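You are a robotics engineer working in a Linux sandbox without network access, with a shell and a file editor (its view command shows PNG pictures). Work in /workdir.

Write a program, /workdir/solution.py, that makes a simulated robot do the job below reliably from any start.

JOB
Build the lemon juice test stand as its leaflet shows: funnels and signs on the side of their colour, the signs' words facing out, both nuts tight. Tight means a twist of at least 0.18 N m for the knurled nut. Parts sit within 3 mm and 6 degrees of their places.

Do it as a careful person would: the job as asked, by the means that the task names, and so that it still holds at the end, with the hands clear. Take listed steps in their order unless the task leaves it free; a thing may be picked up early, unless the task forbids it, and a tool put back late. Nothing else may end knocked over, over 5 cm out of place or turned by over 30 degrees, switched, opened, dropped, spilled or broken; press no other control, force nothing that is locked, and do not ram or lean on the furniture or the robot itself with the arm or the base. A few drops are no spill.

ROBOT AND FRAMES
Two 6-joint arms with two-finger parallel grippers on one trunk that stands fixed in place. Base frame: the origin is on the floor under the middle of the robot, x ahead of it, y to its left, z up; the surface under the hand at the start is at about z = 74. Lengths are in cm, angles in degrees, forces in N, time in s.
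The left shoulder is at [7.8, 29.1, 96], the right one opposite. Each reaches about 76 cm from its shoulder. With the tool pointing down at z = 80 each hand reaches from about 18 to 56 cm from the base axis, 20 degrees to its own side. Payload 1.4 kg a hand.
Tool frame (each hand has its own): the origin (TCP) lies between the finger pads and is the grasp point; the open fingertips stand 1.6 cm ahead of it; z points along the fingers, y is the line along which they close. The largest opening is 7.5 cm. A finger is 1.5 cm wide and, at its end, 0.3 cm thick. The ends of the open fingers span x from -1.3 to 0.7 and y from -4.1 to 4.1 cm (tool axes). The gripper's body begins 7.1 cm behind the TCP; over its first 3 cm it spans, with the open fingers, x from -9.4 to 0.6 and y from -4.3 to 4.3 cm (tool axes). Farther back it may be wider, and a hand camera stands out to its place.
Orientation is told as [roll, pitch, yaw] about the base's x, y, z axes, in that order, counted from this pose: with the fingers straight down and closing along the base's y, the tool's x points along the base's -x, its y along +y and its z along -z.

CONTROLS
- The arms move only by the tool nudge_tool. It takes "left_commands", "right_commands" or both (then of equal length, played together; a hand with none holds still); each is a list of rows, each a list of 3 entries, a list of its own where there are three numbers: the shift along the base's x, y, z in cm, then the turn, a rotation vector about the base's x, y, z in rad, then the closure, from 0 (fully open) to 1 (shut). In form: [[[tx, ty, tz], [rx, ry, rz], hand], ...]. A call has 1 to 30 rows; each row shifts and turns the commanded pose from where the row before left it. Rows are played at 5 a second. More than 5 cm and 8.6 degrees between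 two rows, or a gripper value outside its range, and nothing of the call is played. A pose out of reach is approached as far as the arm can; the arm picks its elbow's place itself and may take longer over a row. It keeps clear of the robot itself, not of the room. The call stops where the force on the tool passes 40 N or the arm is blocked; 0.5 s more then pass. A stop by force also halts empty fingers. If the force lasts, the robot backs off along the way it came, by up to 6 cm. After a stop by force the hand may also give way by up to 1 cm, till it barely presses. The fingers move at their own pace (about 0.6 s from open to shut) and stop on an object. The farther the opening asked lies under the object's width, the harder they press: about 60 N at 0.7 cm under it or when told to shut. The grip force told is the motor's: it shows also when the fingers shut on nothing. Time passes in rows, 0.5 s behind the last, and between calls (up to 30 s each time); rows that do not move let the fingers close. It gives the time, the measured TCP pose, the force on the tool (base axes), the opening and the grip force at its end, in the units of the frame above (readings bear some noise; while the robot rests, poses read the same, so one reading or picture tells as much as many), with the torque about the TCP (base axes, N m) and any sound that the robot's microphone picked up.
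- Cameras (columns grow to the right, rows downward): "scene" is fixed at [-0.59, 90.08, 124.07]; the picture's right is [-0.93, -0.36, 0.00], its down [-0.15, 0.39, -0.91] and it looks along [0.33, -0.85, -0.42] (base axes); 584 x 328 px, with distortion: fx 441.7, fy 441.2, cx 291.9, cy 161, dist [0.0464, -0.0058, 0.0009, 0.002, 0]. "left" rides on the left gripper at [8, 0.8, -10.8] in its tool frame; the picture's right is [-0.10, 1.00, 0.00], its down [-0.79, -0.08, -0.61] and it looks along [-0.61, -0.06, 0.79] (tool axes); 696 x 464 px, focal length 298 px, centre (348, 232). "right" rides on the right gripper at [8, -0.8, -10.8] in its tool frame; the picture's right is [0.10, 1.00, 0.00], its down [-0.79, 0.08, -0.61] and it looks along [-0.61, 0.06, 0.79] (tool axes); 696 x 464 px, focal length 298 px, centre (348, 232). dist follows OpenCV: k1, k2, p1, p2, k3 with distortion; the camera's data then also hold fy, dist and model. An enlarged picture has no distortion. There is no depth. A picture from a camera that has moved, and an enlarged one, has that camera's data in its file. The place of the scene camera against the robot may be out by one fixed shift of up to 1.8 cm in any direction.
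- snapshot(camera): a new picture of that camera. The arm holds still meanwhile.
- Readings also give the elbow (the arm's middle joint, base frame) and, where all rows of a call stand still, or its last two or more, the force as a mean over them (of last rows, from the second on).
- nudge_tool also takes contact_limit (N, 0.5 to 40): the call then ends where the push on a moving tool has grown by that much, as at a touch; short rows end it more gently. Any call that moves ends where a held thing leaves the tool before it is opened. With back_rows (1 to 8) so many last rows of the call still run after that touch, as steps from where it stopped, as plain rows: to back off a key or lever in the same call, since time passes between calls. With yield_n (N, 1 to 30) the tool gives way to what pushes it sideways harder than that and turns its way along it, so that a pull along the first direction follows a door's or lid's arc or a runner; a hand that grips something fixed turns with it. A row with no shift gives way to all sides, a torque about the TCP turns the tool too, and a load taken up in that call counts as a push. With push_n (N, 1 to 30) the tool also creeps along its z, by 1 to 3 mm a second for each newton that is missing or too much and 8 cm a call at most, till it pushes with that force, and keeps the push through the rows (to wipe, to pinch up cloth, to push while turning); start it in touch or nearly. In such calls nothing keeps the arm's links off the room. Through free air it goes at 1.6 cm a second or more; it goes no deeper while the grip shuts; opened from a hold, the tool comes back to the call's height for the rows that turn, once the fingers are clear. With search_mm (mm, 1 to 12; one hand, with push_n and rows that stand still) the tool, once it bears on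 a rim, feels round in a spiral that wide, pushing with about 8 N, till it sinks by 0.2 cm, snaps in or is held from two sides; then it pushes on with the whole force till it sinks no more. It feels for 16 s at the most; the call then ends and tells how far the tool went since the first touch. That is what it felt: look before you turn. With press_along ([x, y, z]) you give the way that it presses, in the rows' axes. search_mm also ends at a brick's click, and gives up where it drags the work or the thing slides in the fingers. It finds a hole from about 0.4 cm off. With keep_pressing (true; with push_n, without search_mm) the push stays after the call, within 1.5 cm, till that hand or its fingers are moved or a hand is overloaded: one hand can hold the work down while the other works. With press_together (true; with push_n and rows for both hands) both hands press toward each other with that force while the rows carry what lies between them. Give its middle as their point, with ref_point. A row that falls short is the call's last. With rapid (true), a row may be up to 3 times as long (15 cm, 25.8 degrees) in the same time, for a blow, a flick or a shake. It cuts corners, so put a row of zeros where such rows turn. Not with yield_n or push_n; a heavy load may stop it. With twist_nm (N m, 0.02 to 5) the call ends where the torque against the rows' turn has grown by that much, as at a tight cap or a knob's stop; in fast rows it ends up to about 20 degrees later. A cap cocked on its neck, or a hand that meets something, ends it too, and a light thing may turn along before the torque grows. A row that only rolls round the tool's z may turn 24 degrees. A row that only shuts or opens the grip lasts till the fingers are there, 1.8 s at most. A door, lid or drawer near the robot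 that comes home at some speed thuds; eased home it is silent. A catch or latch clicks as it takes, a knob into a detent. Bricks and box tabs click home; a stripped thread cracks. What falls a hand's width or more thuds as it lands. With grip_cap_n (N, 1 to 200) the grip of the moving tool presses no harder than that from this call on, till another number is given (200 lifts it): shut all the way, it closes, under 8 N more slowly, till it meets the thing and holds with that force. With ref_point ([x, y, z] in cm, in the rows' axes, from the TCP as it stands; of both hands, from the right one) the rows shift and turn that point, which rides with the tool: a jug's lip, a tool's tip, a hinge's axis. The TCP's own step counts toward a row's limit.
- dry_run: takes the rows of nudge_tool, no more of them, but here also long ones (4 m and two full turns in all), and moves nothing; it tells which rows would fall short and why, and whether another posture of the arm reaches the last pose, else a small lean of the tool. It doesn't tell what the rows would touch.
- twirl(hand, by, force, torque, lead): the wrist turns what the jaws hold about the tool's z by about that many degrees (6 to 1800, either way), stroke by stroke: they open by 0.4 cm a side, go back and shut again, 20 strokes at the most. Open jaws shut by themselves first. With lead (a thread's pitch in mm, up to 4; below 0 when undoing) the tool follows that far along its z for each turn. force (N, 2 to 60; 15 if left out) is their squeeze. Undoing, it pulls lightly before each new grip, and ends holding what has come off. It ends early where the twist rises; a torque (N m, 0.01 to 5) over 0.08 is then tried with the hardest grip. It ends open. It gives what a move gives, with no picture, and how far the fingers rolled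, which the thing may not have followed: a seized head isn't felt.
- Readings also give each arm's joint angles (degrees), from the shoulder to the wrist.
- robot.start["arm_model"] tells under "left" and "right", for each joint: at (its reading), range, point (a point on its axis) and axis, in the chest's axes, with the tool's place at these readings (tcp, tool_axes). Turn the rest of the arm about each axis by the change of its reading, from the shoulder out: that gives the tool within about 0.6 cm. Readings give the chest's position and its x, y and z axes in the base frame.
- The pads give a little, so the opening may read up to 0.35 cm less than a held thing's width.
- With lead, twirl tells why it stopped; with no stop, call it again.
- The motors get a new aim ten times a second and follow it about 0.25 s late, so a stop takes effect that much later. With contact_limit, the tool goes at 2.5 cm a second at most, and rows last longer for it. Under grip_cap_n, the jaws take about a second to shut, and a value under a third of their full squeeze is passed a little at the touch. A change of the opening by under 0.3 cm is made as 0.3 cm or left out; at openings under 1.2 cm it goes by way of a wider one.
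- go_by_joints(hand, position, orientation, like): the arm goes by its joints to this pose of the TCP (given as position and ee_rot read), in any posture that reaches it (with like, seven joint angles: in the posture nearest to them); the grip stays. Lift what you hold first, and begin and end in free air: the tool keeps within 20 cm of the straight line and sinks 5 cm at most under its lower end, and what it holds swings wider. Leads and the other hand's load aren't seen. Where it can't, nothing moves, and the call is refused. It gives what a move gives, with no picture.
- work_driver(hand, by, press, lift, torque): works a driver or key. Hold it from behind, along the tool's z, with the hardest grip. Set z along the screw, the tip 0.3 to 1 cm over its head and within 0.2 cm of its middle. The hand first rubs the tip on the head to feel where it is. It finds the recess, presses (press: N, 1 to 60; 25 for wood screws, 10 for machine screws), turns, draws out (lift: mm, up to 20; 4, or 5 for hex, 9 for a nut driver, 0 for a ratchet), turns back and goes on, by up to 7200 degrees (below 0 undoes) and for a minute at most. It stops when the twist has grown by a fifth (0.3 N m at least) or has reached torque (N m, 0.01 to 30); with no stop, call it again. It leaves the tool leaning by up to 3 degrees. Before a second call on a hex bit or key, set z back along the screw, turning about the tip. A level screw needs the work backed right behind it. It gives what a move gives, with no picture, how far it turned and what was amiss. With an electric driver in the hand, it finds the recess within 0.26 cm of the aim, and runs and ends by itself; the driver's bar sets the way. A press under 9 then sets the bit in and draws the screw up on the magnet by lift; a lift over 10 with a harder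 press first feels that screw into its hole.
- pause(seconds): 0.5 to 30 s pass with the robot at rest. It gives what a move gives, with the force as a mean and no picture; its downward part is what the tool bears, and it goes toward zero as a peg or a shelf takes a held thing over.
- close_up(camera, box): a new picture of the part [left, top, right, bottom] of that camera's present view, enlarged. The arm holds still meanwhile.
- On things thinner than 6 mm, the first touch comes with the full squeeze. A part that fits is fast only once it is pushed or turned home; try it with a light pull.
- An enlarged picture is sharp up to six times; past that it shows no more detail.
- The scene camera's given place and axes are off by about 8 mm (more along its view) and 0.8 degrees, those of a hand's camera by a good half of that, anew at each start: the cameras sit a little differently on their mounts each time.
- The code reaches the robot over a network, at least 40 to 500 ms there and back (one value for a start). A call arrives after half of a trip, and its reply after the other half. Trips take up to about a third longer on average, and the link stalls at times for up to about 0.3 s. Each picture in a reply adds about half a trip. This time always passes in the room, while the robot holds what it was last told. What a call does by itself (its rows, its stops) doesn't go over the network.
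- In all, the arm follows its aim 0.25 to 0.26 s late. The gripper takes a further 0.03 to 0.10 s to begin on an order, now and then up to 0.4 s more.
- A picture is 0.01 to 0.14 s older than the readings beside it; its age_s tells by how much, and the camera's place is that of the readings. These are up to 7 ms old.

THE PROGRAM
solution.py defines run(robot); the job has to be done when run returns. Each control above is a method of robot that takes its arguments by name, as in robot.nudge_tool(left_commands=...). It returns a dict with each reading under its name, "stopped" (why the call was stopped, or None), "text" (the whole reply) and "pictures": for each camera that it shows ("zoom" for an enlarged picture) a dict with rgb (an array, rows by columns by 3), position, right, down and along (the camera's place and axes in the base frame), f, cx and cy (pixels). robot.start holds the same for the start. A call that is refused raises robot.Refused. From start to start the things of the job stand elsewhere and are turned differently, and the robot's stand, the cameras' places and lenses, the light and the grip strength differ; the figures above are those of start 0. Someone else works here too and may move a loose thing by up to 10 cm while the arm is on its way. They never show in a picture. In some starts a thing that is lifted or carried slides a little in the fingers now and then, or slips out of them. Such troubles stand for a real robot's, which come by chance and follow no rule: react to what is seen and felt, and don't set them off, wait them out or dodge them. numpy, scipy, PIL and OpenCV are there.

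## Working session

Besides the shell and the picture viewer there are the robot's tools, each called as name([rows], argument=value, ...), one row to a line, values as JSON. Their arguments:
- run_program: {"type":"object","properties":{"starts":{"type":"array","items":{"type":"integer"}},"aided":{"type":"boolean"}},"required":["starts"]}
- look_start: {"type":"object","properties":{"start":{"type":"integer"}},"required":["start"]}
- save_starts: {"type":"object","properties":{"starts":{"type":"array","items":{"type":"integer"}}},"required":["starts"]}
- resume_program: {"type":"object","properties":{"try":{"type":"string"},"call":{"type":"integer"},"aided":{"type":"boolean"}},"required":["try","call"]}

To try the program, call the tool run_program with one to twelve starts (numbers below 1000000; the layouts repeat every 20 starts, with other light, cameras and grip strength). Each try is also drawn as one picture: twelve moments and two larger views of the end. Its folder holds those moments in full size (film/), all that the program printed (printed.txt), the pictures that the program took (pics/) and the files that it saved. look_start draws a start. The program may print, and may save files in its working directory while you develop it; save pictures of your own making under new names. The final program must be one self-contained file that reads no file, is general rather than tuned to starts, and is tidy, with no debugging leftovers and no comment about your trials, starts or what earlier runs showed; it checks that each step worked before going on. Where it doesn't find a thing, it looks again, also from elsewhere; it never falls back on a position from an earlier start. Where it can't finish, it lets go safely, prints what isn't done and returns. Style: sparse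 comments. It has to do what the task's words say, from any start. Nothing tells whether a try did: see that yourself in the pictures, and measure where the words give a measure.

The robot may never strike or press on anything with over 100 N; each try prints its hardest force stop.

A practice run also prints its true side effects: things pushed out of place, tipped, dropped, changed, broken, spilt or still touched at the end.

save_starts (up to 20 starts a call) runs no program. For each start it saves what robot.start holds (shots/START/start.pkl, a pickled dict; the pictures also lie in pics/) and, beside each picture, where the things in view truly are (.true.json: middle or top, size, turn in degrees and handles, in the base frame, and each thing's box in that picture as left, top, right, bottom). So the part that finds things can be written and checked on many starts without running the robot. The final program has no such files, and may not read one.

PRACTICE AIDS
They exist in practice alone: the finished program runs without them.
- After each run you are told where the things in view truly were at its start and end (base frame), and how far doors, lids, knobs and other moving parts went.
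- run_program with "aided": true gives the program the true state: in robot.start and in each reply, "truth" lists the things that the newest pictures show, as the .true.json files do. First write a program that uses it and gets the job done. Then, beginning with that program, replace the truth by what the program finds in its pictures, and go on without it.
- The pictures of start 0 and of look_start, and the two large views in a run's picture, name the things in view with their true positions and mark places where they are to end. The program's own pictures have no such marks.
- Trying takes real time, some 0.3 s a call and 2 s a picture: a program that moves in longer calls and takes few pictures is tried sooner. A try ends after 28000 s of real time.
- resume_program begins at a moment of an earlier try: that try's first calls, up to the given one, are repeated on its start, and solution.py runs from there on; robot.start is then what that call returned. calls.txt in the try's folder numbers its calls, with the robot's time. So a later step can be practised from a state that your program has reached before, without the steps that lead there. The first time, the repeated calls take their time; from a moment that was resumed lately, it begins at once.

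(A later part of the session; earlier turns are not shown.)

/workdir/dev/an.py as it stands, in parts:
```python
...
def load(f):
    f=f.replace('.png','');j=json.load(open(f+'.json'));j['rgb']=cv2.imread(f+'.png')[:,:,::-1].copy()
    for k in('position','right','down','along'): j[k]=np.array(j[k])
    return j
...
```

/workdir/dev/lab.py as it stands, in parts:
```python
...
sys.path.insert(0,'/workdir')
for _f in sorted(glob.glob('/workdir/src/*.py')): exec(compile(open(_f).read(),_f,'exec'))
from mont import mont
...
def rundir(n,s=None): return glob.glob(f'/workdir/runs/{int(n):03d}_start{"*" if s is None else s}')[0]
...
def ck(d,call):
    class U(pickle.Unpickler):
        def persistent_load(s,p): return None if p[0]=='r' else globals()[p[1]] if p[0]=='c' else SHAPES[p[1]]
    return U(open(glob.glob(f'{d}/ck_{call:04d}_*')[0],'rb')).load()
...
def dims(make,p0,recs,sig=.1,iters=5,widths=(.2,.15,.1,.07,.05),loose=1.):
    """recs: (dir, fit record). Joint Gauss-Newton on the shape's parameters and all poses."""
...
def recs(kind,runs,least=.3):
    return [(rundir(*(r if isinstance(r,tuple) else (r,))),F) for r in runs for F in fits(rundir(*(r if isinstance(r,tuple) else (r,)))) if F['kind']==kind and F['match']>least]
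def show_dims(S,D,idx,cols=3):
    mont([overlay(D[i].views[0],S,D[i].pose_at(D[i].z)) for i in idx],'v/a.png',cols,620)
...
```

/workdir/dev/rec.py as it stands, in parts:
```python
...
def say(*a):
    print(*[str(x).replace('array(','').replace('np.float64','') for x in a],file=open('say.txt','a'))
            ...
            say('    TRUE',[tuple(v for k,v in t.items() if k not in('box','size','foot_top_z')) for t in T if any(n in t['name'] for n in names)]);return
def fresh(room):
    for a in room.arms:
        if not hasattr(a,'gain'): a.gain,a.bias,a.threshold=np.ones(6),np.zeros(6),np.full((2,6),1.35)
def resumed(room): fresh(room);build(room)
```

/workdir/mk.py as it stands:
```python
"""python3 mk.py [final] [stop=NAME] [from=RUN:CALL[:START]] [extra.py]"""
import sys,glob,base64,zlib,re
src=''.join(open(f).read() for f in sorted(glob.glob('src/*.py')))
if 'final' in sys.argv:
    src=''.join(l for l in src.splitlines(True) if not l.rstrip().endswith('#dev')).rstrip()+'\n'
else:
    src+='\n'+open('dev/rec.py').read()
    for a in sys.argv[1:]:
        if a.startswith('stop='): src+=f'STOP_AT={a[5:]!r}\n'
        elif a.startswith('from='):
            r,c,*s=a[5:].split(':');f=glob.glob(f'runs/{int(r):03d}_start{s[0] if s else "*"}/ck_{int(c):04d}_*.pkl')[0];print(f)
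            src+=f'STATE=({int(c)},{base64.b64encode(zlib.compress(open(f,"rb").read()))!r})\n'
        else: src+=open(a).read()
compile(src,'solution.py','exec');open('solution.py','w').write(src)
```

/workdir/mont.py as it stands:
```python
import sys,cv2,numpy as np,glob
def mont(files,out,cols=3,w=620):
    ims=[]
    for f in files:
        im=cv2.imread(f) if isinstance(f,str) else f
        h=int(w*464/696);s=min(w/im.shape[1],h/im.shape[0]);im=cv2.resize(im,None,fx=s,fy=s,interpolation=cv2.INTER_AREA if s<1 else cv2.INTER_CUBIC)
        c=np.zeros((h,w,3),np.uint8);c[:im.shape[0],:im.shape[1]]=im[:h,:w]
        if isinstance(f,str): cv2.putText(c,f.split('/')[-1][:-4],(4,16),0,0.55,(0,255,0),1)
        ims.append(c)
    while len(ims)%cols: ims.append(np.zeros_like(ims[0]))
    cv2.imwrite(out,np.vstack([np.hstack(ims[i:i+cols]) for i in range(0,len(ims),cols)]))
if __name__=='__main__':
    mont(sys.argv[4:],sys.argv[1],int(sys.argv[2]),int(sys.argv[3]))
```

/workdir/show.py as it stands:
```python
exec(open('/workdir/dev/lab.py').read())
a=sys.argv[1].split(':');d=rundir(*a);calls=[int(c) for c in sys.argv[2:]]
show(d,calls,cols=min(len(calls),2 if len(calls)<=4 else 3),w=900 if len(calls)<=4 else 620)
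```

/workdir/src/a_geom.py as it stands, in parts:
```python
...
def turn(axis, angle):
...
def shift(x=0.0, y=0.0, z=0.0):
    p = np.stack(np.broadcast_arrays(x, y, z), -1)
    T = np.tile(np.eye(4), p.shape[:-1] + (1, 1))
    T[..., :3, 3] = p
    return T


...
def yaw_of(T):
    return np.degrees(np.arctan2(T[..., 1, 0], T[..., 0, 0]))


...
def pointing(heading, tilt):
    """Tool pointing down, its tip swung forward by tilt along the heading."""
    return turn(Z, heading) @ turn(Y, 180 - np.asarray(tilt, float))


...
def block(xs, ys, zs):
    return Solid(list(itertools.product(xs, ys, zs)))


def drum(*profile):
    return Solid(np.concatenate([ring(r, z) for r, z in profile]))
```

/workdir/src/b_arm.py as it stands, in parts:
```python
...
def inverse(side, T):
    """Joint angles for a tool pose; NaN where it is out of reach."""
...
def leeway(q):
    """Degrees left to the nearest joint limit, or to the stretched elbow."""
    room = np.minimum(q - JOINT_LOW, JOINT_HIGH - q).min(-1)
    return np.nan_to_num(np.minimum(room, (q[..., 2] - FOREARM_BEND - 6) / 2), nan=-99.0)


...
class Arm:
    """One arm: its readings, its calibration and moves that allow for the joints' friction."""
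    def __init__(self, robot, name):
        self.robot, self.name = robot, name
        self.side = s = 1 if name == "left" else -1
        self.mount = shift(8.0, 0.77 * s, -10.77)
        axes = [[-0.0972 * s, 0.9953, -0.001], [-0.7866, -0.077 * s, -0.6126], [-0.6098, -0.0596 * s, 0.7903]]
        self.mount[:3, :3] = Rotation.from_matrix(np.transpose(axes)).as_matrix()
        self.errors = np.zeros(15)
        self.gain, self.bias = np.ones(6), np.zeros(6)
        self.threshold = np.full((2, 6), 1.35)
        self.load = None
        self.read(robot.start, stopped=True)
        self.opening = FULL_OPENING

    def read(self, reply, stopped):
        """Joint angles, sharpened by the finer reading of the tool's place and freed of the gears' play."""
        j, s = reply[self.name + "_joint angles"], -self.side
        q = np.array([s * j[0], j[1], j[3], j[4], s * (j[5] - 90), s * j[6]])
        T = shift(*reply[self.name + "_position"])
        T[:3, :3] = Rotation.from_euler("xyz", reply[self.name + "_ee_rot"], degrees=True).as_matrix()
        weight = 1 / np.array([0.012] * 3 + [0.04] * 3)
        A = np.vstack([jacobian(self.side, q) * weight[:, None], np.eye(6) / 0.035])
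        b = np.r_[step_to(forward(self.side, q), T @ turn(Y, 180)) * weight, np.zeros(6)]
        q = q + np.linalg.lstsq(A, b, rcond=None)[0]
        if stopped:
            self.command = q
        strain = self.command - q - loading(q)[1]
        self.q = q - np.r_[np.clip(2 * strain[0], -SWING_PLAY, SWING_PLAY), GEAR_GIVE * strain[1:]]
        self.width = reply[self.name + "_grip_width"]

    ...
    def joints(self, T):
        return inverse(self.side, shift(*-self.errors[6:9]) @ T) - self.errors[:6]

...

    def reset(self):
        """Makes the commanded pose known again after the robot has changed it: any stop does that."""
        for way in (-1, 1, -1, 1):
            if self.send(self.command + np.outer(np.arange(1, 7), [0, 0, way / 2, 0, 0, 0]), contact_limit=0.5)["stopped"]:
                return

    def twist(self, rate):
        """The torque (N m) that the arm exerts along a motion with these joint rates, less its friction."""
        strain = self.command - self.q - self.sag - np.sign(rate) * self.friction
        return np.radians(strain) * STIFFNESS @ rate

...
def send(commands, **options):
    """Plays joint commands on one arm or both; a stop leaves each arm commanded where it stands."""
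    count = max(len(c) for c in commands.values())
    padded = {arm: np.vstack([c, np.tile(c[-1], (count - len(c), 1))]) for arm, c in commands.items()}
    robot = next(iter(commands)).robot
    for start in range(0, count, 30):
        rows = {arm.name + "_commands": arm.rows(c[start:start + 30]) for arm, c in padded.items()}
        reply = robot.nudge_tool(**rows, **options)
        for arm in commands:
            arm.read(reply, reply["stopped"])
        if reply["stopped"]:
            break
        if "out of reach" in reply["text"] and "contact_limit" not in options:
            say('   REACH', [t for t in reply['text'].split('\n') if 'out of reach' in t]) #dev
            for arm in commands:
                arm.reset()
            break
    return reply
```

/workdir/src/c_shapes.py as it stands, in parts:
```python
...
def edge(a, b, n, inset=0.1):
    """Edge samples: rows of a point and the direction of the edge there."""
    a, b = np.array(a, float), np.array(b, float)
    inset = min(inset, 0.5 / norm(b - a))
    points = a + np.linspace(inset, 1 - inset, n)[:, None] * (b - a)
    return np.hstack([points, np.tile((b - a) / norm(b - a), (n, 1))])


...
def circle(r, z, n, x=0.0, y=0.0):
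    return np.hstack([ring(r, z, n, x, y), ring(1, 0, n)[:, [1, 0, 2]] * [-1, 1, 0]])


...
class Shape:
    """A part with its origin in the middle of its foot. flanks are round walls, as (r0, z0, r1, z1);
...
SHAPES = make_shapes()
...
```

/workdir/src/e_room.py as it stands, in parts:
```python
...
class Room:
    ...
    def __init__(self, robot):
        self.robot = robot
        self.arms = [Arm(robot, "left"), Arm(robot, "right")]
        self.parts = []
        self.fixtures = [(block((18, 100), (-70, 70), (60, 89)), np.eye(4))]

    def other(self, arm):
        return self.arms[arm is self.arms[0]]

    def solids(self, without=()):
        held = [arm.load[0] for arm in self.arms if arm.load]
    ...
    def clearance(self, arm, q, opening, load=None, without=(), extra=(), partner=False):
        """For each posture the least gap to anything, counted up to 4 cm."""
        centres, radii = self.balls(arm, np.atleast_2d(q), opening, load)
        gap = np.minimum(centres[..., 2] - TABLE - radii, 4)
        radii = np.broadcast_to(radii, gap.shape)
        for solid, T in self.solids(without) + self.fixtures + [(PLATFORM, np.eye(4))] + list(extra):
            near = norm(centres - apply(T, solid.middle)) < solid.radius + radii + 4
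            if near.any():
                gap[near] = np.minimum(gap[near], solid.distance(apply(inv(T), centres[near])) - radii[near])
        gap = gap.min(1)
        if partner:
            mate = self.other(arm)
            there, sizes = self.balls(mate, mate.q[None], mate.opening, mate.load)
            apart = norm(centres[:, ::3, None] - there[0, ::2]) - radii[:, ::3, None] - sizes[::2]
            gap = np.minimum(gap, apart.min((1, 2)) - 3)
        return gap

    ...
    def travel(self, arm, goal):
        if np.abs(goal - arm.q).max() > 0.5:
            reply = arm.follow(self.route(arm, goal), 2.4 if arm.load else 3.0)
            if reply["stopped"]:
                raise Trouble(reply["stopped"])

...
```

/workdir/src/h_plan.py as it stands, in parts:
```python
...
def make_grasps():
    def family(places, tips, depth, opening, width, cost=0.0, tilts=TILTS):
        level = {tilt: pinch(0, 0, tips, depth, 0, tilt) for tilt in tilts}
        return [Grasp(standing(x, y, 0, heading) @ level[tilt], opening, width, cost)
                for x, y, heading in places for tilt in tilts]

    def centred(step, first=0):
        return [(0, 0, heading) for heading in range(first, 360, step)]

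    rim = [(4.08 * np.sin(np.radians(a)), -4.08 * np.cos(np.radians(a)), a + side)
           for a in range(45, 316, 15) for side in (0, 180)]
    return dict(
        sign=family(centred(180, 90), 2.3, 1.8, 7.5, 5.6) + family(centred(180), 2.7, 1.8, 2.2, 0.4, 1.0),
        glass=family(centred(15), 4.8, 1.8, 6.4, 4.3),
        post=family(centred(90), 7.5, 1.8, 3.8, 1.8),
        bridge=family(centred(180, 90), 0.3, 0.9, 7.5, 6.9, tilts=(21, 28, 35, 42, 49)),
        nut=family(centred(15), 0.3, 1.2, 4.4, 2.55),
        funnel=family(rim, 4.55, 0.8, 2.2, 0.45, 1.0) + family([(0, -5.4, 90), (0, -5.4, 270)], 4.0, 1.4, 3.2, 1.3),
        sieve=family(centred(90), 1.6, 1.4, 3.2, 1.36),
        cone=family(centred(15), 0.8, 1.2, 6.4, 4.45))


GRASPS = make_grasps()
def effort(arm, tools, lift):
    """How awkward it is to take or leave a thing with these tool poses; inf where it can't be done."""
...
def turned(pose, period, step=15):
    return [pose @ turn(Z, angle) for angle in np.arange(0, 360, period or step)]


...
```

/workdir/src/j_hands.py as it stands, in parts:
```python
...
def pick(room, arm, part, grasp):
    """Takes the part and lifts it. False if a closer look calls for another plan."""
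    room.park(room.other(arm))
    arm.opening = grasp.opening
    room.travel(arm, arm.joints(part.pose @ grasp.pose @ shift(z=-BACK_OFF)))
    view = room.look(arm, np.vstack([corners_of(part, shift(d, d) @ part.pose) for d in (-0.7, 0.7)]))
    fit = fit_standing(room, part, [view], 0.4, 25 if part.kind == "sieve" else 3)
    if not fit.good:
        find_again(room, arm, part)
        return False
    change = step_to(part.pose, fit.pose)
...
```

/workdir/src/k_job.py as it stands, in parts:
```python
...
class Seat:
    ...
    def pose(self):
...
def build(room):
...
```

```bash
cd /workdir && head -24 runs/029_start0/say.txt | cut -c1-150; grep -v "^    \(held\|base\)" runs/029_start0/say.txt | cut -c1-150 | awk '/CK .* post-1/{f=1} f' | head -80
```

```text
left force [1.6, 1.9, -1.4] [ 0.09 -1.22 -1.13 -1.2  -0.98 -0.65]
   STOP 51 stopped in row 2 (right hand): the force on the tool changed by as much as was asked; the commanded pose now lies on the row's line, as far
time_s: 125.2
left_position: [31.63, 29.75, 104.91]
left_ee_rot: [0.2, -23.6, -1.2]
left_contact_force: [0.2, 0.8, 0.3]
left_torque: [0.01, -0.01, 0.01]
left_grip_width: 7.5
left_finger_force: 0.1
left_joint angles: [0.6, -13.5, 0.0, 101.1, 68.8, 90.0, -0.5]
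left_elbow: [1.79, 29.99, 121.69]
right_position: [29.97, -38.26, 102.97]
right_ee_rot: [1.3, -17.9, -2.2]
right_contact_force: [0.1, 0.7, 0.7]
right_torque: [-0.01, 0.01, 0.01]
right_grip_width: 7.5
right_finger_force: 0.1
right_joint angles: [-20.5, -9.2, 0.0, 101.1, 71.4, 83.2, -17.5]
right_elbow: [3.9, -29.2, 122.1]
right joints allow a turn about the tool's z of: [140.0, -100.0]
chest position: [0.0, -0.01, 95.98]
chest axes: [[1.0, 0.0, 0.0], [0.0, 1.0, 0.0], [0.0, 0.0, 1.0]]
stopped in row 2 (right hand): the force on the tool changed by as much as was asked; the commanded pose now lies on the row's line, as far along as t
left force [-0.1, -0.8, 0.0]
```

```bash
cd /workdir && sed -n '2p;25,50p' runs/029_start0/say.txt | cut -c1-260
```

```text
   STOP 51 stopped in row 2 (right hand): the force on the tool changed by as much as was asked; the commanded pose now lies on the row's line, as far along as the tool got
126.2 53 post 1 [('left', 21, [41.46, -8.31]))]
    see post 0.83 0.74 74 [ 0.15 -0.01 -0.02  0.18  0.14  0.56]
    came [ 0.91  0.22  1.24  1.16 -3.42  0.52]
     trim 3 [ 1.27  0.21  1.23  1.32 -5.11  0.66]
    sank [ 1.52  0.24  1.21  1.48 -5.74  0.68]
    width 1.71
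    held post 0.56 0.41 20 [-0.05 -0.14 -0.16  0.98  0.31 -0.46]
    held post 0.79 0.53 33 [-0.25 -0.02  0.02  0.07 -1.57  0.09]
    held post 0.83 0.56 33 [-0.1   0.08  0.   -0.45 -0.47 -0.06]
    base slab 0.92 0.89 272 [ 0.05 -0.34  0.35 -0.85  0.43 -0.16]
    came [-0.42  0.01  1.67  0.3   1.55 -0.44]
     trim 2 [ 1.59  0.57 -0.37  0.65 -4.57  1.05]
    held post 0.79 0.58 33 [ 0.    0.02  0.01 -0.09  0.07 -0.05]
    base slab 0.91 0.84 271 [ 0.09 -0.2   0.09 -0.26 -0.13 -0.2 ]
     trim 6 [  4.66   0.1   -0.24   0.28 -11.51   1.3 ]
    probe 1.6 [-4.82 -0.25  1.71 -0.28 12.   -1.39]
    wiggle [-4.78 -0.42  1.97 -0.97 13.24 -1.59]
    held post 0.74 0.42 40 [-0.47  0.19  0.06 -1.35 -3.06  0.2 ]
    base slab 0.93 0.87 277 [ 0.29 -0.19  0.1  -0.44 -0.1   0.18]
    seen [-4.61 -0.16  1.7   0.13 10.05 -1.69]
    TRUE [('square post', [51.9, 36.6, 81.4], -80.0, 0), ('square post', [39.2, -8.7, 83.2], -102.0, 10)]
    came [-1.13 -0.85  1.46 -1.3   3.01 -0.7 ]
     trim 2 [ 2.37  0.98  0.13  1.38 -6.02  1.14]
    held post 0.56 0.33 30 [ 0.15 -0.   -0.01 -0.05  0.9   0.01]
    held post 0.78 0.41 36 [ 0.85  0.06 -0.12 -0.53  6.9   0.08]
    base slab 0.9 0.8 252 [-0.16  0.09 -0.1   0.47  0.07 -0.14]
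```

```bash
cd /workdir && python3 - <<'E'
p='/workdir/src/b_arm.py';s=open(p).read()
a=s.index("    def reset(self):");b=s.index("    def twist(")
s=s[:a]+'''    def reset(self):
        """Commands the pose that the tool has, after the robot has changed the command by itself."""
        place, turned_to = self.reading
        command = inverse(self.side, self.pose_read())
        self.read(self.robot.go_by_joints(hand=self.name, position=place, orientation=turned_to), command)

'''+s[b:]
s=s.replace('''    def read(self, reply, stopped):
''','''    def pose_read(self):
        T = shift(*self.reading[0])
        T[:3, :3] = Rotation.from_euler("xyz", self.reading[1], degrees=True).as_matrix()
        return T @ turn(Y, 180)

    def read(self, reply, command):
''')
s=s.replace('''        T = shift(*reply[self.name + "_position"])
        T[:3, :3] = Rotation.from_euler("xyz", reply[self.name + "_ee_rot"], degrees=True).as_matrix()
''','''        self.reading = reply[self.name + "_position"], reply[self.name + "_ee_rot"]
''').replace("T @ turn(Y, 180)) * weight","self.pose_read()) * weight")
s=s.replace('''        if stopped:
            self.command = q
''','''        self.command = q if command is None else command
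''').replace("self.read(robot.start, stopped=True)","self.read(robot.start, None)")
s=s.replace('''        for arm in commands:
            arm.read(reply, reply["stopped"])
        if reply["stopped"]:
            break
        if "out of reach" in reply["text"] and "contact_limit" not in options:
''','''        for arm in (first, first.mate):
            arm.read(reply, None if reply["stopped"] else arm.command)
        if reply["stopped"]:
            break
        if "out of reach" in reply["text"]:
''').replace('''    robot = next(iter(commands)).robot
''','''    first = next(iter(commands))
''').replace("reply = robot.nudge_tool(**rows","reply = first.robot.nudge_tool(**rows")
s=s.replace("        self.load = None\n","        self.load = self.mate = None\n")
open(p,'w').write(s)
p='/workdir/src/e_room.py';s=open(p).read()
s=s.replace('''        self.arms = [Arm(robot, "left"), Arm(robot, "right")]
''','''        self.arms = left, right = [Arm(robot, "left"), Arm(robot, "right")]
        left.mate, right.mate = right, left
''').replace('''    def other(self, arm):
        return self.arms[arm is self.arms[0]]

''','').replace("self.other(arm)","arm.mate")
open(p,'w').write(s)
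import glob
for p in glob.glob('/workdir/src/*.py'):
    s=open(p).read();open(p,'w').write(s.replace("room.other(arm)","arm.mate"))
p='/workdir/dev/rec.py';s=open(p).read()
s=s.replace("def fresh(room):\n","def fresh(room):\n    room.arms[0].mate,room.arms[1].mate=room.arms[::-1]\n    for p in room.parts: p.shape=SHAPES[p.kind]\n")
open(p,'w').write(s)
E
cat > dev/n2.py <<'E'
def resumed(room):
    fresh(room)
    L,R=room.arms
    room.travel(L,L.joints(shift(30,30,104)@pointing(0,20)))
    say('left force',room.robot.last['left_contact_force'],L.command-L.q,L.reading)
    L.command=L.command+[1,2,-1,2,1,-2]
    L.reset();say(room.robot.last['text'],L.command-L.q)
    g=L.joints(shift(34,22,100)@pointing(10,30));room.travel(L,g);say('after',L.q-g,R.command-R.q)
    g=L.joints(shift(30,30,104)@pointing(0,20));room.travel(L,g);say('after',L.q-g)
    room.seats=[s for s in room.seats if s.kind not in('sign','glass','cone','nut')]
    build(room)
E
python3 mk.py from=19:49 dev/n2.py
```

```text
runs/019_start0/ck_0049_survey.pkl
```

resume_program(try="019_start0", call=49, aided=true)

```text
start 0: the program ran to its end; ended at 256 s after 91 calls; force stops 0; side effects: none; picture: runs/030_start0/film.png
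truly, at the start (base frame, cm): marble slab middle [44.0, 4.0, 75.1], turned -101.0 degrees; funnel bridge middle [30.9, 4.5, 74.6], turned -90.0 degrees; square post middle [52.0, 36.6, 81.4], turned -79.0 degrees; test glass middle [27.8, 44.2, 77.8], turned -43.0 degrees; blue sign middle [47.8, 27.7, 77.7], turned -79.0 degrees; blue funnel middle [66.7, -37.2, 76.7], turned -74.0 degrees; pip sieve middle [36.3, -21.1, 75.6], turned 177.0 degrees; reamer cone middle [21.5, 0.7, 76.7], turned 163.0 degrees; square post middle [53.3, 29.5, 81.4], turned -79.0 degrees; test glass middle [27.2, 35.1, 77.8], turned 159.0 degrees; red sign middle [46.1, 36.3, 77.7], turned -79.0 degrees; red funnel middle [53.4, -21.8, 76.7], turned -118.0 degrees; pip sieve middle [30.1, -34.3, 75.6], turned -23.0 degrees; reamer cone middle [40.6, -33.1, 76.7], turned -130.0 degrees; knurled nut middle [35.6, 23.3, 74.8], turned -103.0 degrees; knurled nut middle [23.8, 7.9, 74.8], turned 1.0 degrees
truly, at the end (base frame, cm): marble slab middle [44.0, 4.0, 75.1], turned -101.0 degrees; funnel bridge middle [30.9, 4.5, 74.6], turned -90.0 degrees; square post middle [47.3, 16.1, 81.6], turned -101.0 degrees; test glass middle [27.8, 44.2, 77.8], turned -43.0 degrees; blue sign middle [47.8, 27.7, 77.7], turned -79.0 degrees; blue funnel middle [66.7, -37.2, 76.7], turned -74.0 degrees; pip sieve middle [36.3, -21.1, 75.6], turned 177.0 degrees; reamer cone middle [21.5, 0.7, 76.7], turned 163.0 degrees; square post middle [42.7, -8.5, 81.6], turned -102.0 degrees; test glass middle [27.2, 35.1, 77.8], turned 159.0 degrees; red sign middle [46.1, 36.3, 77.7], turned -79.0 degrees; red funnel middle [53.4, -21.8, 76.7], turned -118.0 degrees; pip sieve middle [30.1, -34.3,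 75.6], turned -23.0 degrees; reamer cone middle [40.6, -33.1, 76.7], turned -130.0 degrees; knurled nut middle [35.6, 23.3, 74.8], turned -103.0 degrees; knurled nut middle [23.8, 7.9, 74.8], turned 1.0 degrees
", line 1846, in run
    if STATE: resumed(loads(zlib.decompress(base64.b64decode(STATE[1])),r))
              ~~~~~~~^^^^^^^^^^^^^^^^^^^^^^^^^^^^^^^^^^^^^^^^^^^^^^^^^^^^^^
  File "solution.py", line 1874, in resumed
    build(room)
    ~~~~~^^^^^^
  File "solution.py", line 1771, in build
    fill(room, seat)
    ~~~~^^^^^^^^^^^^
  File "solution.py", line 1741, in fill
    legs = plan(room, part, turned(seat.pose(), part.shape.period), stops, lift_for(part), fussy)
  File "solution.py", line 1336, in plan
    raise Trouble("no grasp gets it there")
<run_path>.Trouble: no grasp gets it there
```

```bash
cd /workdir && head -24 runs/030_start0/say.txt | grep -v "^right\|^chest"| cut -c1-150; cut -c1-150 runs/030_start0/say.txt | awk '/CK .* post-1/{f=1} f' | head -70
```

```text
left force [0.9, 2.0, -2.1] [-0.37 -1.38 -0.97 -1.37 -1.11 -0.81] ([31.62, 29.8, 104.93], [0.2, -23.4, -1.3])
time_s: 125.0
left_position: [31.61, 29.82, 104.89]
left_ee_rot: [0.2, -23.3, -1.2]
left_contact_force: [0.2, 0.8, 0.3]
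left_torque: [0.01, -0.01, 0.01]
left_grip_width: 7.5
left_finger_force: 0.1
left_joint angles: [0.4, -13.3, 0.0, 101.0, 69.0, 89.9, -0.7]
left_elbow: [1.91, 30.0, 121.68]
after [ 0.14  0.05 -0.14 -0.18  0.32  0.34] [ 0.76 -1.08 -0.98 -0.83 -0.79  1.16]
after [ 0.07 -0.19  0.51 -0.53  0.08 -0.05]
130.5 54 post 1 [('left', 21, [41.46, -8.31]))]
    see post 0.77 0.66 74 [0.16 0.02 0.05 0.28 0.19 1.07]
CK 140 post-1 255.8 70
Traceback (most recent call last):
  File "solution.py", line 1846, in run
    if STATE: resumed(loads(zlib.decompress(base64.b64decode(STATE[1])),r))
              ~~~~~~~^^^^^^^^^^^^^^^^^^^^^^^^^^^^^^^^^^^^^^^^^^^^^^^^^^^^^^
  File "solution.py", line 1874, in resumed
    build(room)
    ~~~~~^^^^^^
  File "solution.py", line 1771, in build
    fill(room, seat)
    ~~~~^^^^^^^^^^^^
  File "solution.py", line 1741, in fill
    legs = plan(room, part, turned(seat.pose(), part.shape.period), stops, lift_for(part), fussy)
  File "solution.py", line 1336, in plan
    raise Trouble("no grasp gets it there")
<run_path>.Trouble: no grasp gets it there
```

```bash
cd /workdir && cat > /tmp/b1.py <<'E'
exec(open('/workdir/dev/lab.py').read())
room=ck(rundir(30),140);seat=[s for s in room.seats if s.kind=='bridge'][0];part=[p for p in room.parts if p.kind=='bridge'][0]
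print(part.pose[:3,3],yaw_of(part.pose))
for T in (part.pose,*turned(seat.pose(),180)):
  for arm in room.arms:
    H=np.array([g.pose for g in GRASPS['bridge']]);q=arm.joints(T@H);e=effort(arm,T@H,3.6);ok=np.isfinite(e)
    print(arm.name,e,leeway(q),room.clearance(arm,q[ok],7.5,without=[part]) if ok.any() else '')
E
python3 /tmp/b1.py
```

```text
[29.59  4.63 73.95] 89.91601799579422
left [ inf  inf  inf  inf  inf 0.53 0.77 1.09 1.47 1.94] [-21.24 -25.09 -29.12 -33.3  -37.6   48.19  43.17  38.63  34.62  31.18] [ 0.65 -0.29 -1.02 -1.54 -1.83]
right [ inf  inf  inf  inf  inf 0.66 0.9  1.21 1.59 2.05] [-10.35 -14.18 -18.38 -22.93 -27.84  40.65  43.05  45.17  47.    44.31] [ 0.65 -0.29 -1.03 -1.54 -1.83]
left [0.39 0.52 0.71 0.95 1.24  inf  inf  inf  inf  inf] [ 30.76  35.88  40.54  44.84  48.82 -42.4  -99.   -99.   -99.   -99.  ] [4. 4. 4. 4. 4.]
right [0.85 0.87 1.09 1.39 1.77  inf  inf  inf  inf  inf] [ 15.1   20.62  25.12  29.    32.48 -99.   -99.   -99.   -99.   -99.  ] [4. 4. 4. 4. 4.]
left [ inf  inf  inf  inf  inf 0.39 0.52 0.71 0.95 1.24] [-42.4  -99.   -99.   -99.   -99.    30.76  35.88  40.54  44.84  48.82] [4. 4. 4. 4. 4.]
right [ inf  inf  inf  inf  inf 0.85 0.87 1.09 1.39 1.77] [-99.   -99.   -99.   -99.   -99.    15.1   20.62  25.12  29.    32.48] [4. 4. 4. 4. 4.]
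```

```bash
cd /workdir && sed -i 's/tilts=(21, 28, 35, 42, 49))/tilts=TILTS[2:])/' src/h_plan.py && cat > dev/n2.py <<'E'
def resumed(room):
    fresh(room)
    room.seats=[s for s in room.seats if s.kind not in('sign','glass','cone','nut')]
    build(room)
E
python3 mk.py from=19:49 dev/n2.py
```

```text
runs/019_start0/ck_0049_survey.pkl
```

resume_program(try="019_start0", call=49, aided=true)

```text
start 0: the program ran to its end; ended at 618 s after 301 calls; force stops 0; side effects: none; picture: runs/031_start0/film.png
truly, at the start (base frame, cm): marble slab middle [44.0, 4.0, 75.1], turned -101.0 degrees; funnel bridge middle [30.9, 4.5, 74.6], turned -90.0 degrees; square post middle [52.0, 36.6, 81.4], turned -79.0 degrees; test glass middle [27.8, 44.2, 77.8], turned -43.0 degrees; blue sign middle [47.8, 27.7, 77.7], turned -79.0 degrees; blue funnel middle [66.7, -37.2, 76.7], turned -74.0 degrees; pip sieve middle [36.3, -21.1, 75.6], turned 177.0 degrees; reamer cone middle [21.5, 0.7, 76.7], turned 163.0 degrees; square post middle [53.3, 29.5, 81.4], turned -79.0 degrees; test glass middle [27.2, 35.1, 77.8], turned 159.0 degrees; red sign middle [46.1, 36.3, 77.7], turned -79.0 degrees; red funnel middle [53.4, -21.8, 76.7], turned -118.0 degrees; pip sieve middle [30.1, -34.3, 75.6], turned -23.0 degrees; reamer cone middle [40.6, -33.1, 76.7], turned -130.0 degrees; knurled nut middle [35.6, 23.3, 74.8], turned -103.0 degrees; knurled nut middle [23.8, 7.9, 74.8], turned 1.0 degrees
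truly, at the end (base frame, cm): marble slab middle [44.0, 4.0, 75.1], turned -101.0 degrees; funnel bridge middle [44.9, 3.9, 87.0], turned -101.0 degrees; square post middle [47.3, 16.1, 81.6], turned -101.0 degrees; test glass middle [27.8, 44.2, 77.8], turned -43.0 degrees; blue sign middle [47.8, 27.7, 77.7], turned -79.0 degrees; blue funnel middle [44.9, 9.2, 87.9], turned -98.0 degrees; pip sieve middle [43.8, -1.2, 91.2], turned -101.0 degrees; reamer cone middle [21.5, 0.7, 76.7], turned 163.0 degrees; square post middle [42.7, -8.5, 81.6], turned -101.0 degrees; test glass middle [27.2, 35.1, 77.8], turned 159.0 degrees; red sign middle [46.1, 36.3, 77.7], turned -79.0 degrees; red funnel middle [43.0, -1.0, 87.9], turned -100.0 degrees; pip sieve middle [45.9, 9.0, 91.2], turned -11.0 degrees; reamer cone middle [40.6, -33.1, 76.7], turned -130.0 degrees; knurled nut middle [35.6, 23.3, 74.8], turned -103.0 degrees; knurled nut middle [23.8, 7.9, 74.8], turned 1.0 degrees
```

```bash
cd /workdir && cut -c1-150 runs/031_start0/say.txt | awk '/CK .* post-1/{f=1} f' | head -90
```

```text
CK 120 post-1 228.2 51
228.2 121 bridge 0 [('left', 7, [43.9 ,  3.87]))]
    see bridge 0.45 0.08 220 [ 0.09  0.52  0.1  -0.35 -0.44  1.19]
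    found again [29.83 -0.67]
246.2 130 bridge 0 [('left', 7, [43.9 ,  3.87]))]
    see bridge 0.85 0.77 218 [-0.05 -1.12  0.34 -0.82  0.07 -0.1 ]
    came [-0.02  0.   -0.17  0.02  0.07 -0.1 ]
     trim 0 [-0.04 -0.01 -0.16 -0.03  0.08 -0.15]
    sank [ 0.   -0.01 -0.06 -0.06  0.04 -0.09]
    width 6.58
    held bridge 0.83 0.77 193 [0.18 0.01 0.   0.8  0.16 0.23]
    held bridge 0.81 0.72 194 [ 0.01  0.01 -0.    0.02 -0.05 -0.02]
   STOP 139 stopped in row 10 (left hand): the held thing left the tool; the commanded pose is now the measured one
    DROP [30.28 -1.69 92.54]
    found again [30.28 -0.64]
277.3 148 bridge 0 [('left', 7, [43.9 ,  3.87]))]
    see bridge 0.87 0.82 221 [-0.04 -0.05  0.18 -0.6  -0.03 -0.14]
    came [ 0.35 -0.27 -0.77  0.35 -0.81  0.27]
     trim 3 [-0.22  0.27 -0.83  1.74  0.41  0.22]
    sank [ 0.06  0.   -0.08  0.9  -0.35  0.33]
    width 6.58
    held bridge 0.83 0.76 192 [ 0.24 -0.01 -0.05  0.94  0.04  0.58]
    held bridge 0.82 0.73 192 [ 0.01  0.01 -0.    0.03 -0.02 -0.  ]
    held bridge 0.76 0.56 282 [-0.02  0.02  0.01  0.07  0.31  0.16]
    base slab 0.83 0.43 274 [-0.04 -0.08  0.16 -0.5  -0.32  0.06]
    came [ 0.04 -0.04  2.44 -0.23  0.17  0.07]
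     trim 0 [ 0.06  0.01 -0.04  0.21 -0.33 -0.03]
    held bridge 0.77 0.59 290 [ 0.    0.01 -0.    0.05  0.03  0.04]
    base slab 0.84 0.58 256 [ 0.01  0.06  0.    0.02  0.01 -0.06]
     trim 1 [ 0.   -0.02 -0.1   0.02 -0.18 -0.07]
    probe 2.2 [-0.16  0.09  1.39  0.52  1.13  0.05]
    down [-0.04 -0.03  0.09  0.02  0.72  0.13]
    held bridge 0.78 0.71 258 [0.   0.   0.   0.04 0.05 0.04]
    base slab 0.85 0.49 261 [-0.01 -0.05 -0.05 -0.05  0.16 -0.08]
    seen [-0.08  0.   -0.01  0.1   0.56  0.04]
    TRUE [('funnel bridge', [44.9, 3.8, 87.0], -101.0, 0)]
    see bridge 0.78 0.71 213 [-0.02 -0.09  0.02 -0.73  0.1   0.16]
    result [  -0.06   -0.03    0.05   -0.15   -2.46 -179.68]
CK 180 bridge0 323.6 96
323.6 181 red funnel 1 [('right', 14, [42.84, -1.24]))]
    see red funnel 0.69 0.55 101 [ 0.29 -0.28 -0.18  0.03  0.28  0.32]
    came [ 0.03 -0.06  0.24 -0.29 -0.32  0.13]
     trim 0 [ 0.05 -0.05  0.25 -0.25 -0.31  0.16]
    sank [ 0.03 -0.03  0.19 -0.28 -0.29  0.2 ]
    width 1.33
    held red funnel 0.61 0.5 56 [ 0.03 -0.05  0.12  0.27  0.28  0.13]
    held red funnel 0.56 0.46 56 [-0.03  0.    0.03 -0.03 -0.05  0.03]
    held red funnel 0.57 0.45 55 [-0.01 -0.01  0.01  0.01 -0.05  0.05]
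    base bridge 0.8 0.75 312 [-0.15  0.04 -0.31  1.19  0.46  0.42]
    came [-0.08  0.11  2.34  0.12  0.15  0.32]
     trim 2 [-0.01 -0.03 -0.33  0.03  0.14 -0.23]
    held red funnel 0.6 0.48 55 [-0.    0.01  0.01 -0.03  0.04 -0.02]
    base bridge 0.82 0.73 275 [ 0.08 -0.09 -0.01  0.09 -0.05 -0.07]
     trim 1 [-0.07 -0.03 -0.45  0.31  0.34 -0.25]
    probe 2.0 [-0.12 -0.09  1.19 -1.3   0.79  0.28]
    down [ 0.02  0.04 -0.36 -0.96  0.48  0.2 ]
    held red funnel 0.58 0.44 45 [-0.05  0.05 -0.01 -0.24 -0.28 -0.17]
    base bridge 0.82 0.69 200 [ 0.03  0.16 -0.   -0.04 -0.06 -0.17]
    seen [ 0.   -0.11 -0.52 -0.76  0.42  0.56]
    TRUE [('funnel bridge', [44.9, 3.8, 87.0], -101.0, 0), ('blue funnel', [66.7, -37.2, 76.7], -74.0, 0), ('red funnel', [43.0, -1.2, 87.9], -100.0, 
    see red funnel 0.71 0.6 87 [0.11 0.02 0.08 0.33 0.1  0.25]
    result [ 0.13 -0.15 -0.43 -0.17 -0.36  0.75]
CK 210 funnel1 371.8 119
371.8 211 blue funnel -1 [('right', 35, [44.64,  9.11]))]
    see blue funnel 0.56 0.11 141 [ 0.86 -0.65 -0.15 -0.58  0.03  3.27]
    found again [ 66.93 -36.77]
394.5 221 blue funnel -1 [('right', 35, [44.64,  9.11]))]
    see blue funnel 0.65 0.48 146 [ 0.05  0.06 -0.22  0.   -0.25  1.5 ]
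    came [ 0.08  0.04  0.06 -0.09 -0.2   0.1 ]
     trim 0 [ 0.04  0.06  0.06 -0.1  -0.15  0.07]
    width 1.31
    held blue funnel 0.67 0.6 103 [-0.06  0.01 -0.01  0.02 -0.41 -0.22]
    held blue funnel 0.65 0.56 103 [ 0.    0.   -0.01 -0.   -0.03 -0.03]
    held blue funnel 0.65 0.53 104 [ 0.01 -0.01  0.01  0.04  0.11  0.07]
    base bridge 0.84 0.66 235 [ 0.05 -0.13  0.01 -0.05 -0.04 -0.04]
    came [-0.02 -0.01  2.45 -0.07  0.04  0.06]
     trim 0 [ 0.03  0.   -0.34  0.01 -0.04 -0.05]
    held blue funnel 0.62 0.49 104 [ 0.    0.01 -0.   -0.05 -0.02  0.03]
    base bridge 0.85 0.7 228 [ 0.04  0.04  0.04  0.04 -0.09 -0.07]
     trim 6 [ 0.13  0.12 -0.34  0.1  -0.32 -0.12]
    probe 2.0 [-0.1  -0.14  1.94 -0.36  0.39  0.08]
    wiggle [-0.05 -0.11  1.92 -0.4   0.23  0.06]
    held blue funnel 0.65 0.49 89 [ 0.05 -0.04 -0.04  0.28  0.2  -0.02]
    base bridge 0.9 0.77 192 [ 0.1   0.08 -0.02 -0.13 -0.94 -0.21]
    seen [-0.25 -0.21  1.95 -0.47  1.42  0.13]
    TRUE [('funnel bridge', [45.0, 3.7, 87.0], -101.0, 1), ('blue funnel', [44.8, 8.9, 90.3], -101.0, 1), ('red funnel', [43.0, -1.3, 87.9], -100.0, 1
    came [-0.09  0.12  2.43  0.3   0.4  -0.03]
     trim 1 [-0.03 -0.05 -0.4  -0.18 -0.1   0.07]
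    held blue funnel 0.63 0.49 104 [-0.07  0.01  0.03 -0.11 -0.36  0.06]
    base bridge 0.84 0.63 228 [-0.01 -0.1   0.    0.05  0.9  -0.01]
```

```bash
cd /workdir && cut -c1-130 runs/031_start0/say.txt | awk '/CK .* post-1/{f=1} f' | tail -n +91 | grep -v "base\|held" | head -80; python3 - <<'E'
import pickle,numpy as np
L=pickle.load(open('/workdir/runs/031_start0/log.pkl','rb'))
for i in range(134,142):
    l=L[i];r=l[2]
    print(i,l[0],len(l[1].get('left_commands',[])),r.get('time_s'),r.get('left_position'),r.get('left_grip_width'),r.get('left_finger_force'),[t for t in r.get('text','').split('\n') if not t.startswith(('left','right','chest','time'))],[(t['centre'],t['tilt']) for t in r.get('truth',[]) if 'bridge' in t['name']])
print(np.round([r[0] for r in L[139][1]['left_commands']],1)[:12].tolist())
E
python3 show.py 31 136 138 189 195 229 240
```

```text
     trim 1 [-0.03 -0.06 -0.36  0.03  1.    0.06]
    probe 2.0 [-0.09  0.01  1.17 -1.   -0.37  0.04]
    down [-0.    0.07 -0.16 -0.75 -0.56 -0.01]
    seen [ 0.05 -0.11 -0.38 -0.31 -0.41  0.02]
    TRUE [('funnel bridge', [45.0, 3.8, 87.0], -101.0, 1), ('blue funnel', [45.0, 9.1, 87.9], -101.0, 2), ('red funnel', [43.0, -1
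    see blue funnel 0.69 0.56 126 [-0.04 -0.01 -0.04  0.58 -0.12  1.14]
    result [ 0.05 -0.17 -0.37  0.15  0.93  1.14]
CK 265 funnel-1 464.1 162
464.1 266 sieve 1 [('right', 21, [42.94, -1.3 ]))]
    see sieve 0.85 0.77 124 [ 0.05 -0.19 -0.21  0.19  0.15  1.24]
    came [ 0.23 -0.21  0.19 -0.28 -0.34 -0.11]
     trim 1 [0.08 0.08 0.15 0.75 0.09 0.23]
    sank [0.05 0.06 0.08 0.7  0.17 0.26]
    width 1.25
    came [ 0.01 -0.    1.3  -0.15  0.05  0.18]
     trim 0 [ 0.02  0.03 -0.18  0.17 -0.05 -0.29]
     trim 3 [-0.02  0.01 -0.24  0.27  0.18 -0.35]
    probe 1.0 [-0.04 -0.03  0.6  -0.66  0.37  0.37]
    wiggle [-0.06  0.01  0.37 -0.75  0.54  0.55]
    down [ 0.03  0.12  0.39 -0.52  0.31  0.48]
    seen [-0.11 -0.23  0.25 -0.53  0.36  0.58]
    TRUE [('pip sieve', [43.9, -1.1, 91.2], -101.0, 2), ('pip sieve', [30.1, -34.3, 75.6], -23.0, 0)]
    see sieve 0.82 0.7 124 [ 0.05 -0.06 -0.02  1.08  0.19  1.02]
    result [  -0.07   -0.34    0.21   -0.29    1.68 -178.33]
CK 294 sieve1 515.0 187
515.0 295 sieve -1 [('right', 35, [44.96,  9.03]))]
    see sieve 0.79 0.66 122 [ -0.03   0.05  -0.14  -0.59   0.77 -22.58]
527.2 298 sieve -1 [('right', 35, [44.96,  9.03]))]
    see sieve 0.86 0.8 121 [-0.01 -0.28  0.03  0.33  0.45  2.86]
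    came [-0.   -0.08  0.   -0.12 -0.02  0.14]
     trim 1 [ 0.08  0.01  0.06  0.28 -0.25  0.1 ]
    width 1.25
    came [ 0.02 -0.13  1.   -0.44  0.41  0.18]
     trim 2 [ 0.65  0.54 -0.1   0.99 -1.95 -0.42]
     trim 6 [ 0.19  0.19 -0.53 -0.12 -1.47 -0.02]
    probe 1.0 [-0.35 -0.19  0.55 -0.35  2.45  0.14]
    down [-0.07  0.03  0.55  0.17  1.79  0.14]
    seen [ 0.2   0.03  0.45 -0.31  1.21  0.19]
    TRUE [('pip sieve', [43.8, -1.1, 91.2], -101.0, 0), ('pip sieve', [45.9, 9.3, 91.3], -11.0, 2)]
    came [ 0.12 -0.17  1.1  -0.61  0.38 -0.09]
     trim 2 [-0.12 -0.07 -1.08 -0.28 -0.03 -0.25]
     trim 6 [ 0.09  0.02 -1.07  0.02  0.21 -0.15]
    probe 1.0 [-0.11  0.01  0.35 -1.29  1.2   0.18]
    down [-0.02  0.09  0.37 -1.13  0.96  0.16]
    seen [-0.18 -0.28  0.26 -1.36  1.12  0.33]
    TRUE [('pip sieve', [43.9, -1.1, 91.2], -101.0, 0), ('pip sieve', [45.9, 9.4, 91.3], -11.0, 3)]
    see sieve 0.83 0.76 127 [ 0.13 -0.15 -0.3   1.12  0.17  2.34]
    result [-0.15 -0.51  0.25  1.02 -0.75 92.66]
CK 350 sieve-1 617.9 237
134 nudge_tool 5 256.3 [29.99, -2.83, 76.65] 7.5 0.1 [] [([31.0, -1.6, 74.6], 0)]
135 nudge_tool 1 257.6 [30.01, -2.83, 76.64] 6.58 27.7 [] [([30.9, -1.5, 74.6], 0)]
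136 snapshot 0 None None None None ['taken'] [([30.9, -1.5, 74.6], 0)]
137 nudge_tool 8 260.4 [30.13, -2.75, 80.26] 6.58 27.8 [] [([30.9, -1.5, 78.0], 0)]
138 snapshot 0 None None None None ['taken'] [([30.9, -1.5, 78.0], 0)]
139 nudge_tool 19 264.3 [30.69, -2.92, 94.94] 3.1 0.0 ['stopped in row 10 (left hand): the held thing left the tool; the commanded pose is now the measured one'] [([31.5, -0.6, 74.6], 0)]
140 nudge_tool 1 265.6 [30.63, -2.97, 94.87] 7.5 0.0 [] [([31.5, -0.6, 74.6], 0)]
141 snapshot 0 None None None None ['taken'] [([31.5, -0.6, 74.6], 0)]
[[-0.1, 0.4, -0.9], [0.3, -0.4, 1.6], [0.1, -0.1, 1.1], [0.1, -0.1, 1.5], [0.1, -0.1, 2.0], [-0.0, 0.0, 2.2], [-0.1, 0.2, 2.2], [-0.2, 0.3, 2.2], [-0.3, 0.4, 2.2], [1.1, 0.3, -0.4], [2.2, 0.5, -1.4], [2.1, 0.7, -0.8]][ WARN:0@0.659] global loadsave.cpp:275 findDecoder imread_('/workdir/runs/031_start0/p189.png'): can't open/read file: check file path/integrity
[ WARN:0@0.659] global loadsave.cpp:275 findDecoder imread_('/workdir/runs/031_start0/p195.png'): can't open/read file: check file path/integrity
[ WARN:0@0.659] global loadsave.cpp:275 findDecoder imread_('/workdir/runs/031_start0/p229.png'): can't open/read file: check file path/integrity
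[ WARN:0@0.659] global loadsave.cpp:275 findDecoder imread_('/workdir/runs/031_start0/p240.png'): can't open/read file: check file path/integrity
Traceback (most recent call last):
  File "/workdir/show.py", line 3, in <module>
    show(d,calls,cols=min(len(calls),2 if len(calls)<=4 else 3),w=900 if len(calls)<=4 else 620)
    ~~~~^^^^^^^^^^^^^^^^^^^^^^^^^^^^^^^^^^^^^^^^^^^^^^^^^^^^^^^^^^^^^^^^^^^^^^^^^^^^^^^^^^^^^^^^
  File "<string>", line 74, in show
  File "/workdir/mont.py", line 6, in mont
    h=int(w*464/696);s=min(w/im.shape[1],h/im.shape[0]);im=cv2.resize(im,None,fx=s,fy=s,interpolation=cv2.INTER_AREA if s<1 else cv2.INTER_CUBIC)
                             ^^^^^^^^
AttributeError: 'NoneType' object has no attribute 'shape'
```

View /workdir/v/a.png

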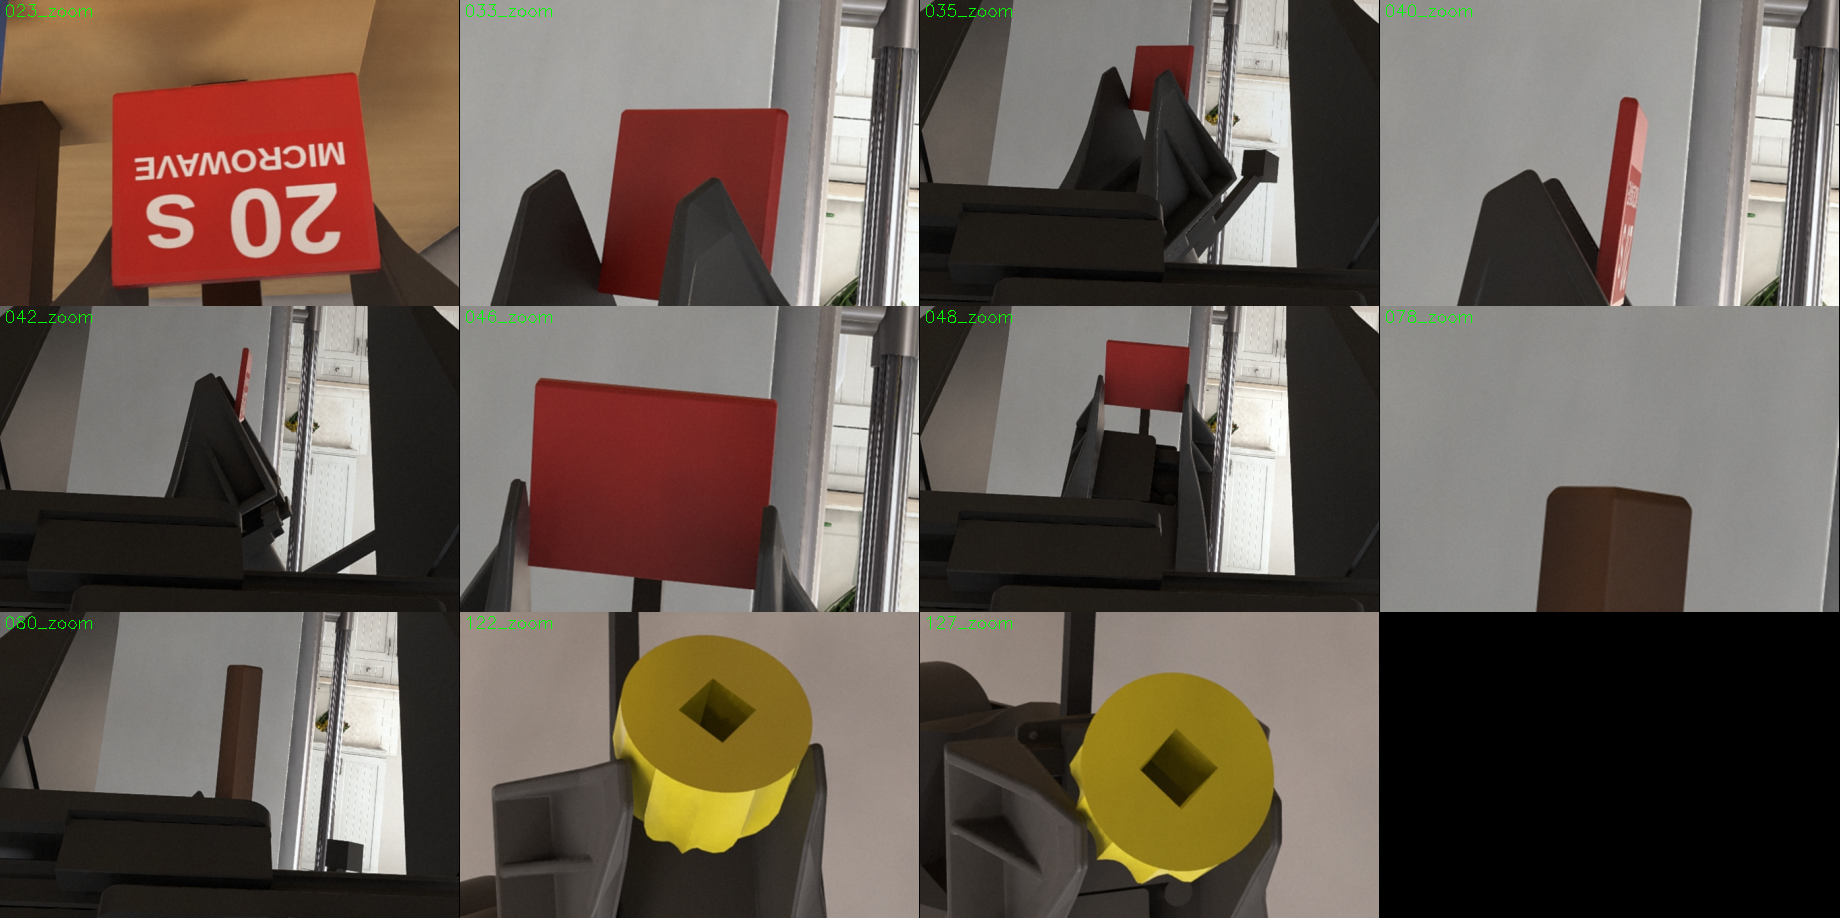

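```bash
cd /workdir && cat > /tmp/d3.py <<'E'
exec(open('/workdir/dev/lab.py').read())
def funnel(R,Ri,zb,zi,rs,zs,rh,tw,ty,tz,tb):
    H=5.4
    return Shape([drum((1.8,0),(1.8,2.3)),drum((1.8,2.3),(4.2,4.3),(4.2,H)),block((-.6,.6),(-6.1,-4.1),(4.4,5.3))],
      [circle(R,H,48),circle(Ri,H,36),circle(R,zb,36),circle(rs,0,28),circle(rs,zs,20),
       *[edge((s*tw,-4.3,z),(s*tw,-ty,z),6) for s in(-1,1) for z in(tz,tb)],*[edge((-tw,-ty,z),(tw,-ty,z),4) for z in(tz,tb)],*[edge((s*tw,-ty,tb),(s*tw,-ty,tz),3) for s in(-1,1)]],
      None,[(rs,0,rs,zs),(rs,zs,R,zb)],360)
R=recs('funnel',[31],.45);print(len(R),[F['views'][-1]['call'] for d,F in R])
S,D=dims(funnel,dict(R=4.25,Ri=3.9,zb=4.2,zi=4.4,rs=1.8,zs=2.3,rh=1.6,tw=.65,ty=6.15,tz=5.35,tb=4.3),R,sig=.2,widths=(.3,.2,.15,.1,.07,.05))
show_dims(S,D,[0,1,3,6,8,10])
E
python3 /tmp/d3.py
```

```text
27 [183, 188, 190, 193, 199, 206, 210, 212, 220, 220, 222, 226, 228, 232, 236, 248, 254, 261, 265, 278, 281, 290, 310, 316, 328, 334, 346]
{'R': (4.249, 0.004), 'Ri': (3.936, 0.005), 'zb': (4.185, 0.004), 'zi': (4.4, 0.2), 'rs': (1.832, 0.005), 'zs': (2.337, 0.009), 'rh': (1.6, 0.2), 'tw': (0.697, 0.003), 'ty': (6.101, 0.011), 'tz': (5.33, 0.008), 'tb': (4.34, 0.008)} [0.78 0.71 0.66 0.68 0.69 0.66 0.83 0.56 0.69 0.57 0.72 0.7  0.67 0.7  0.7  0.71 0.69 0.72 0.75 0.84 0.81 0.75 0.81 0.64 0.74 0.81 0.72]
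```

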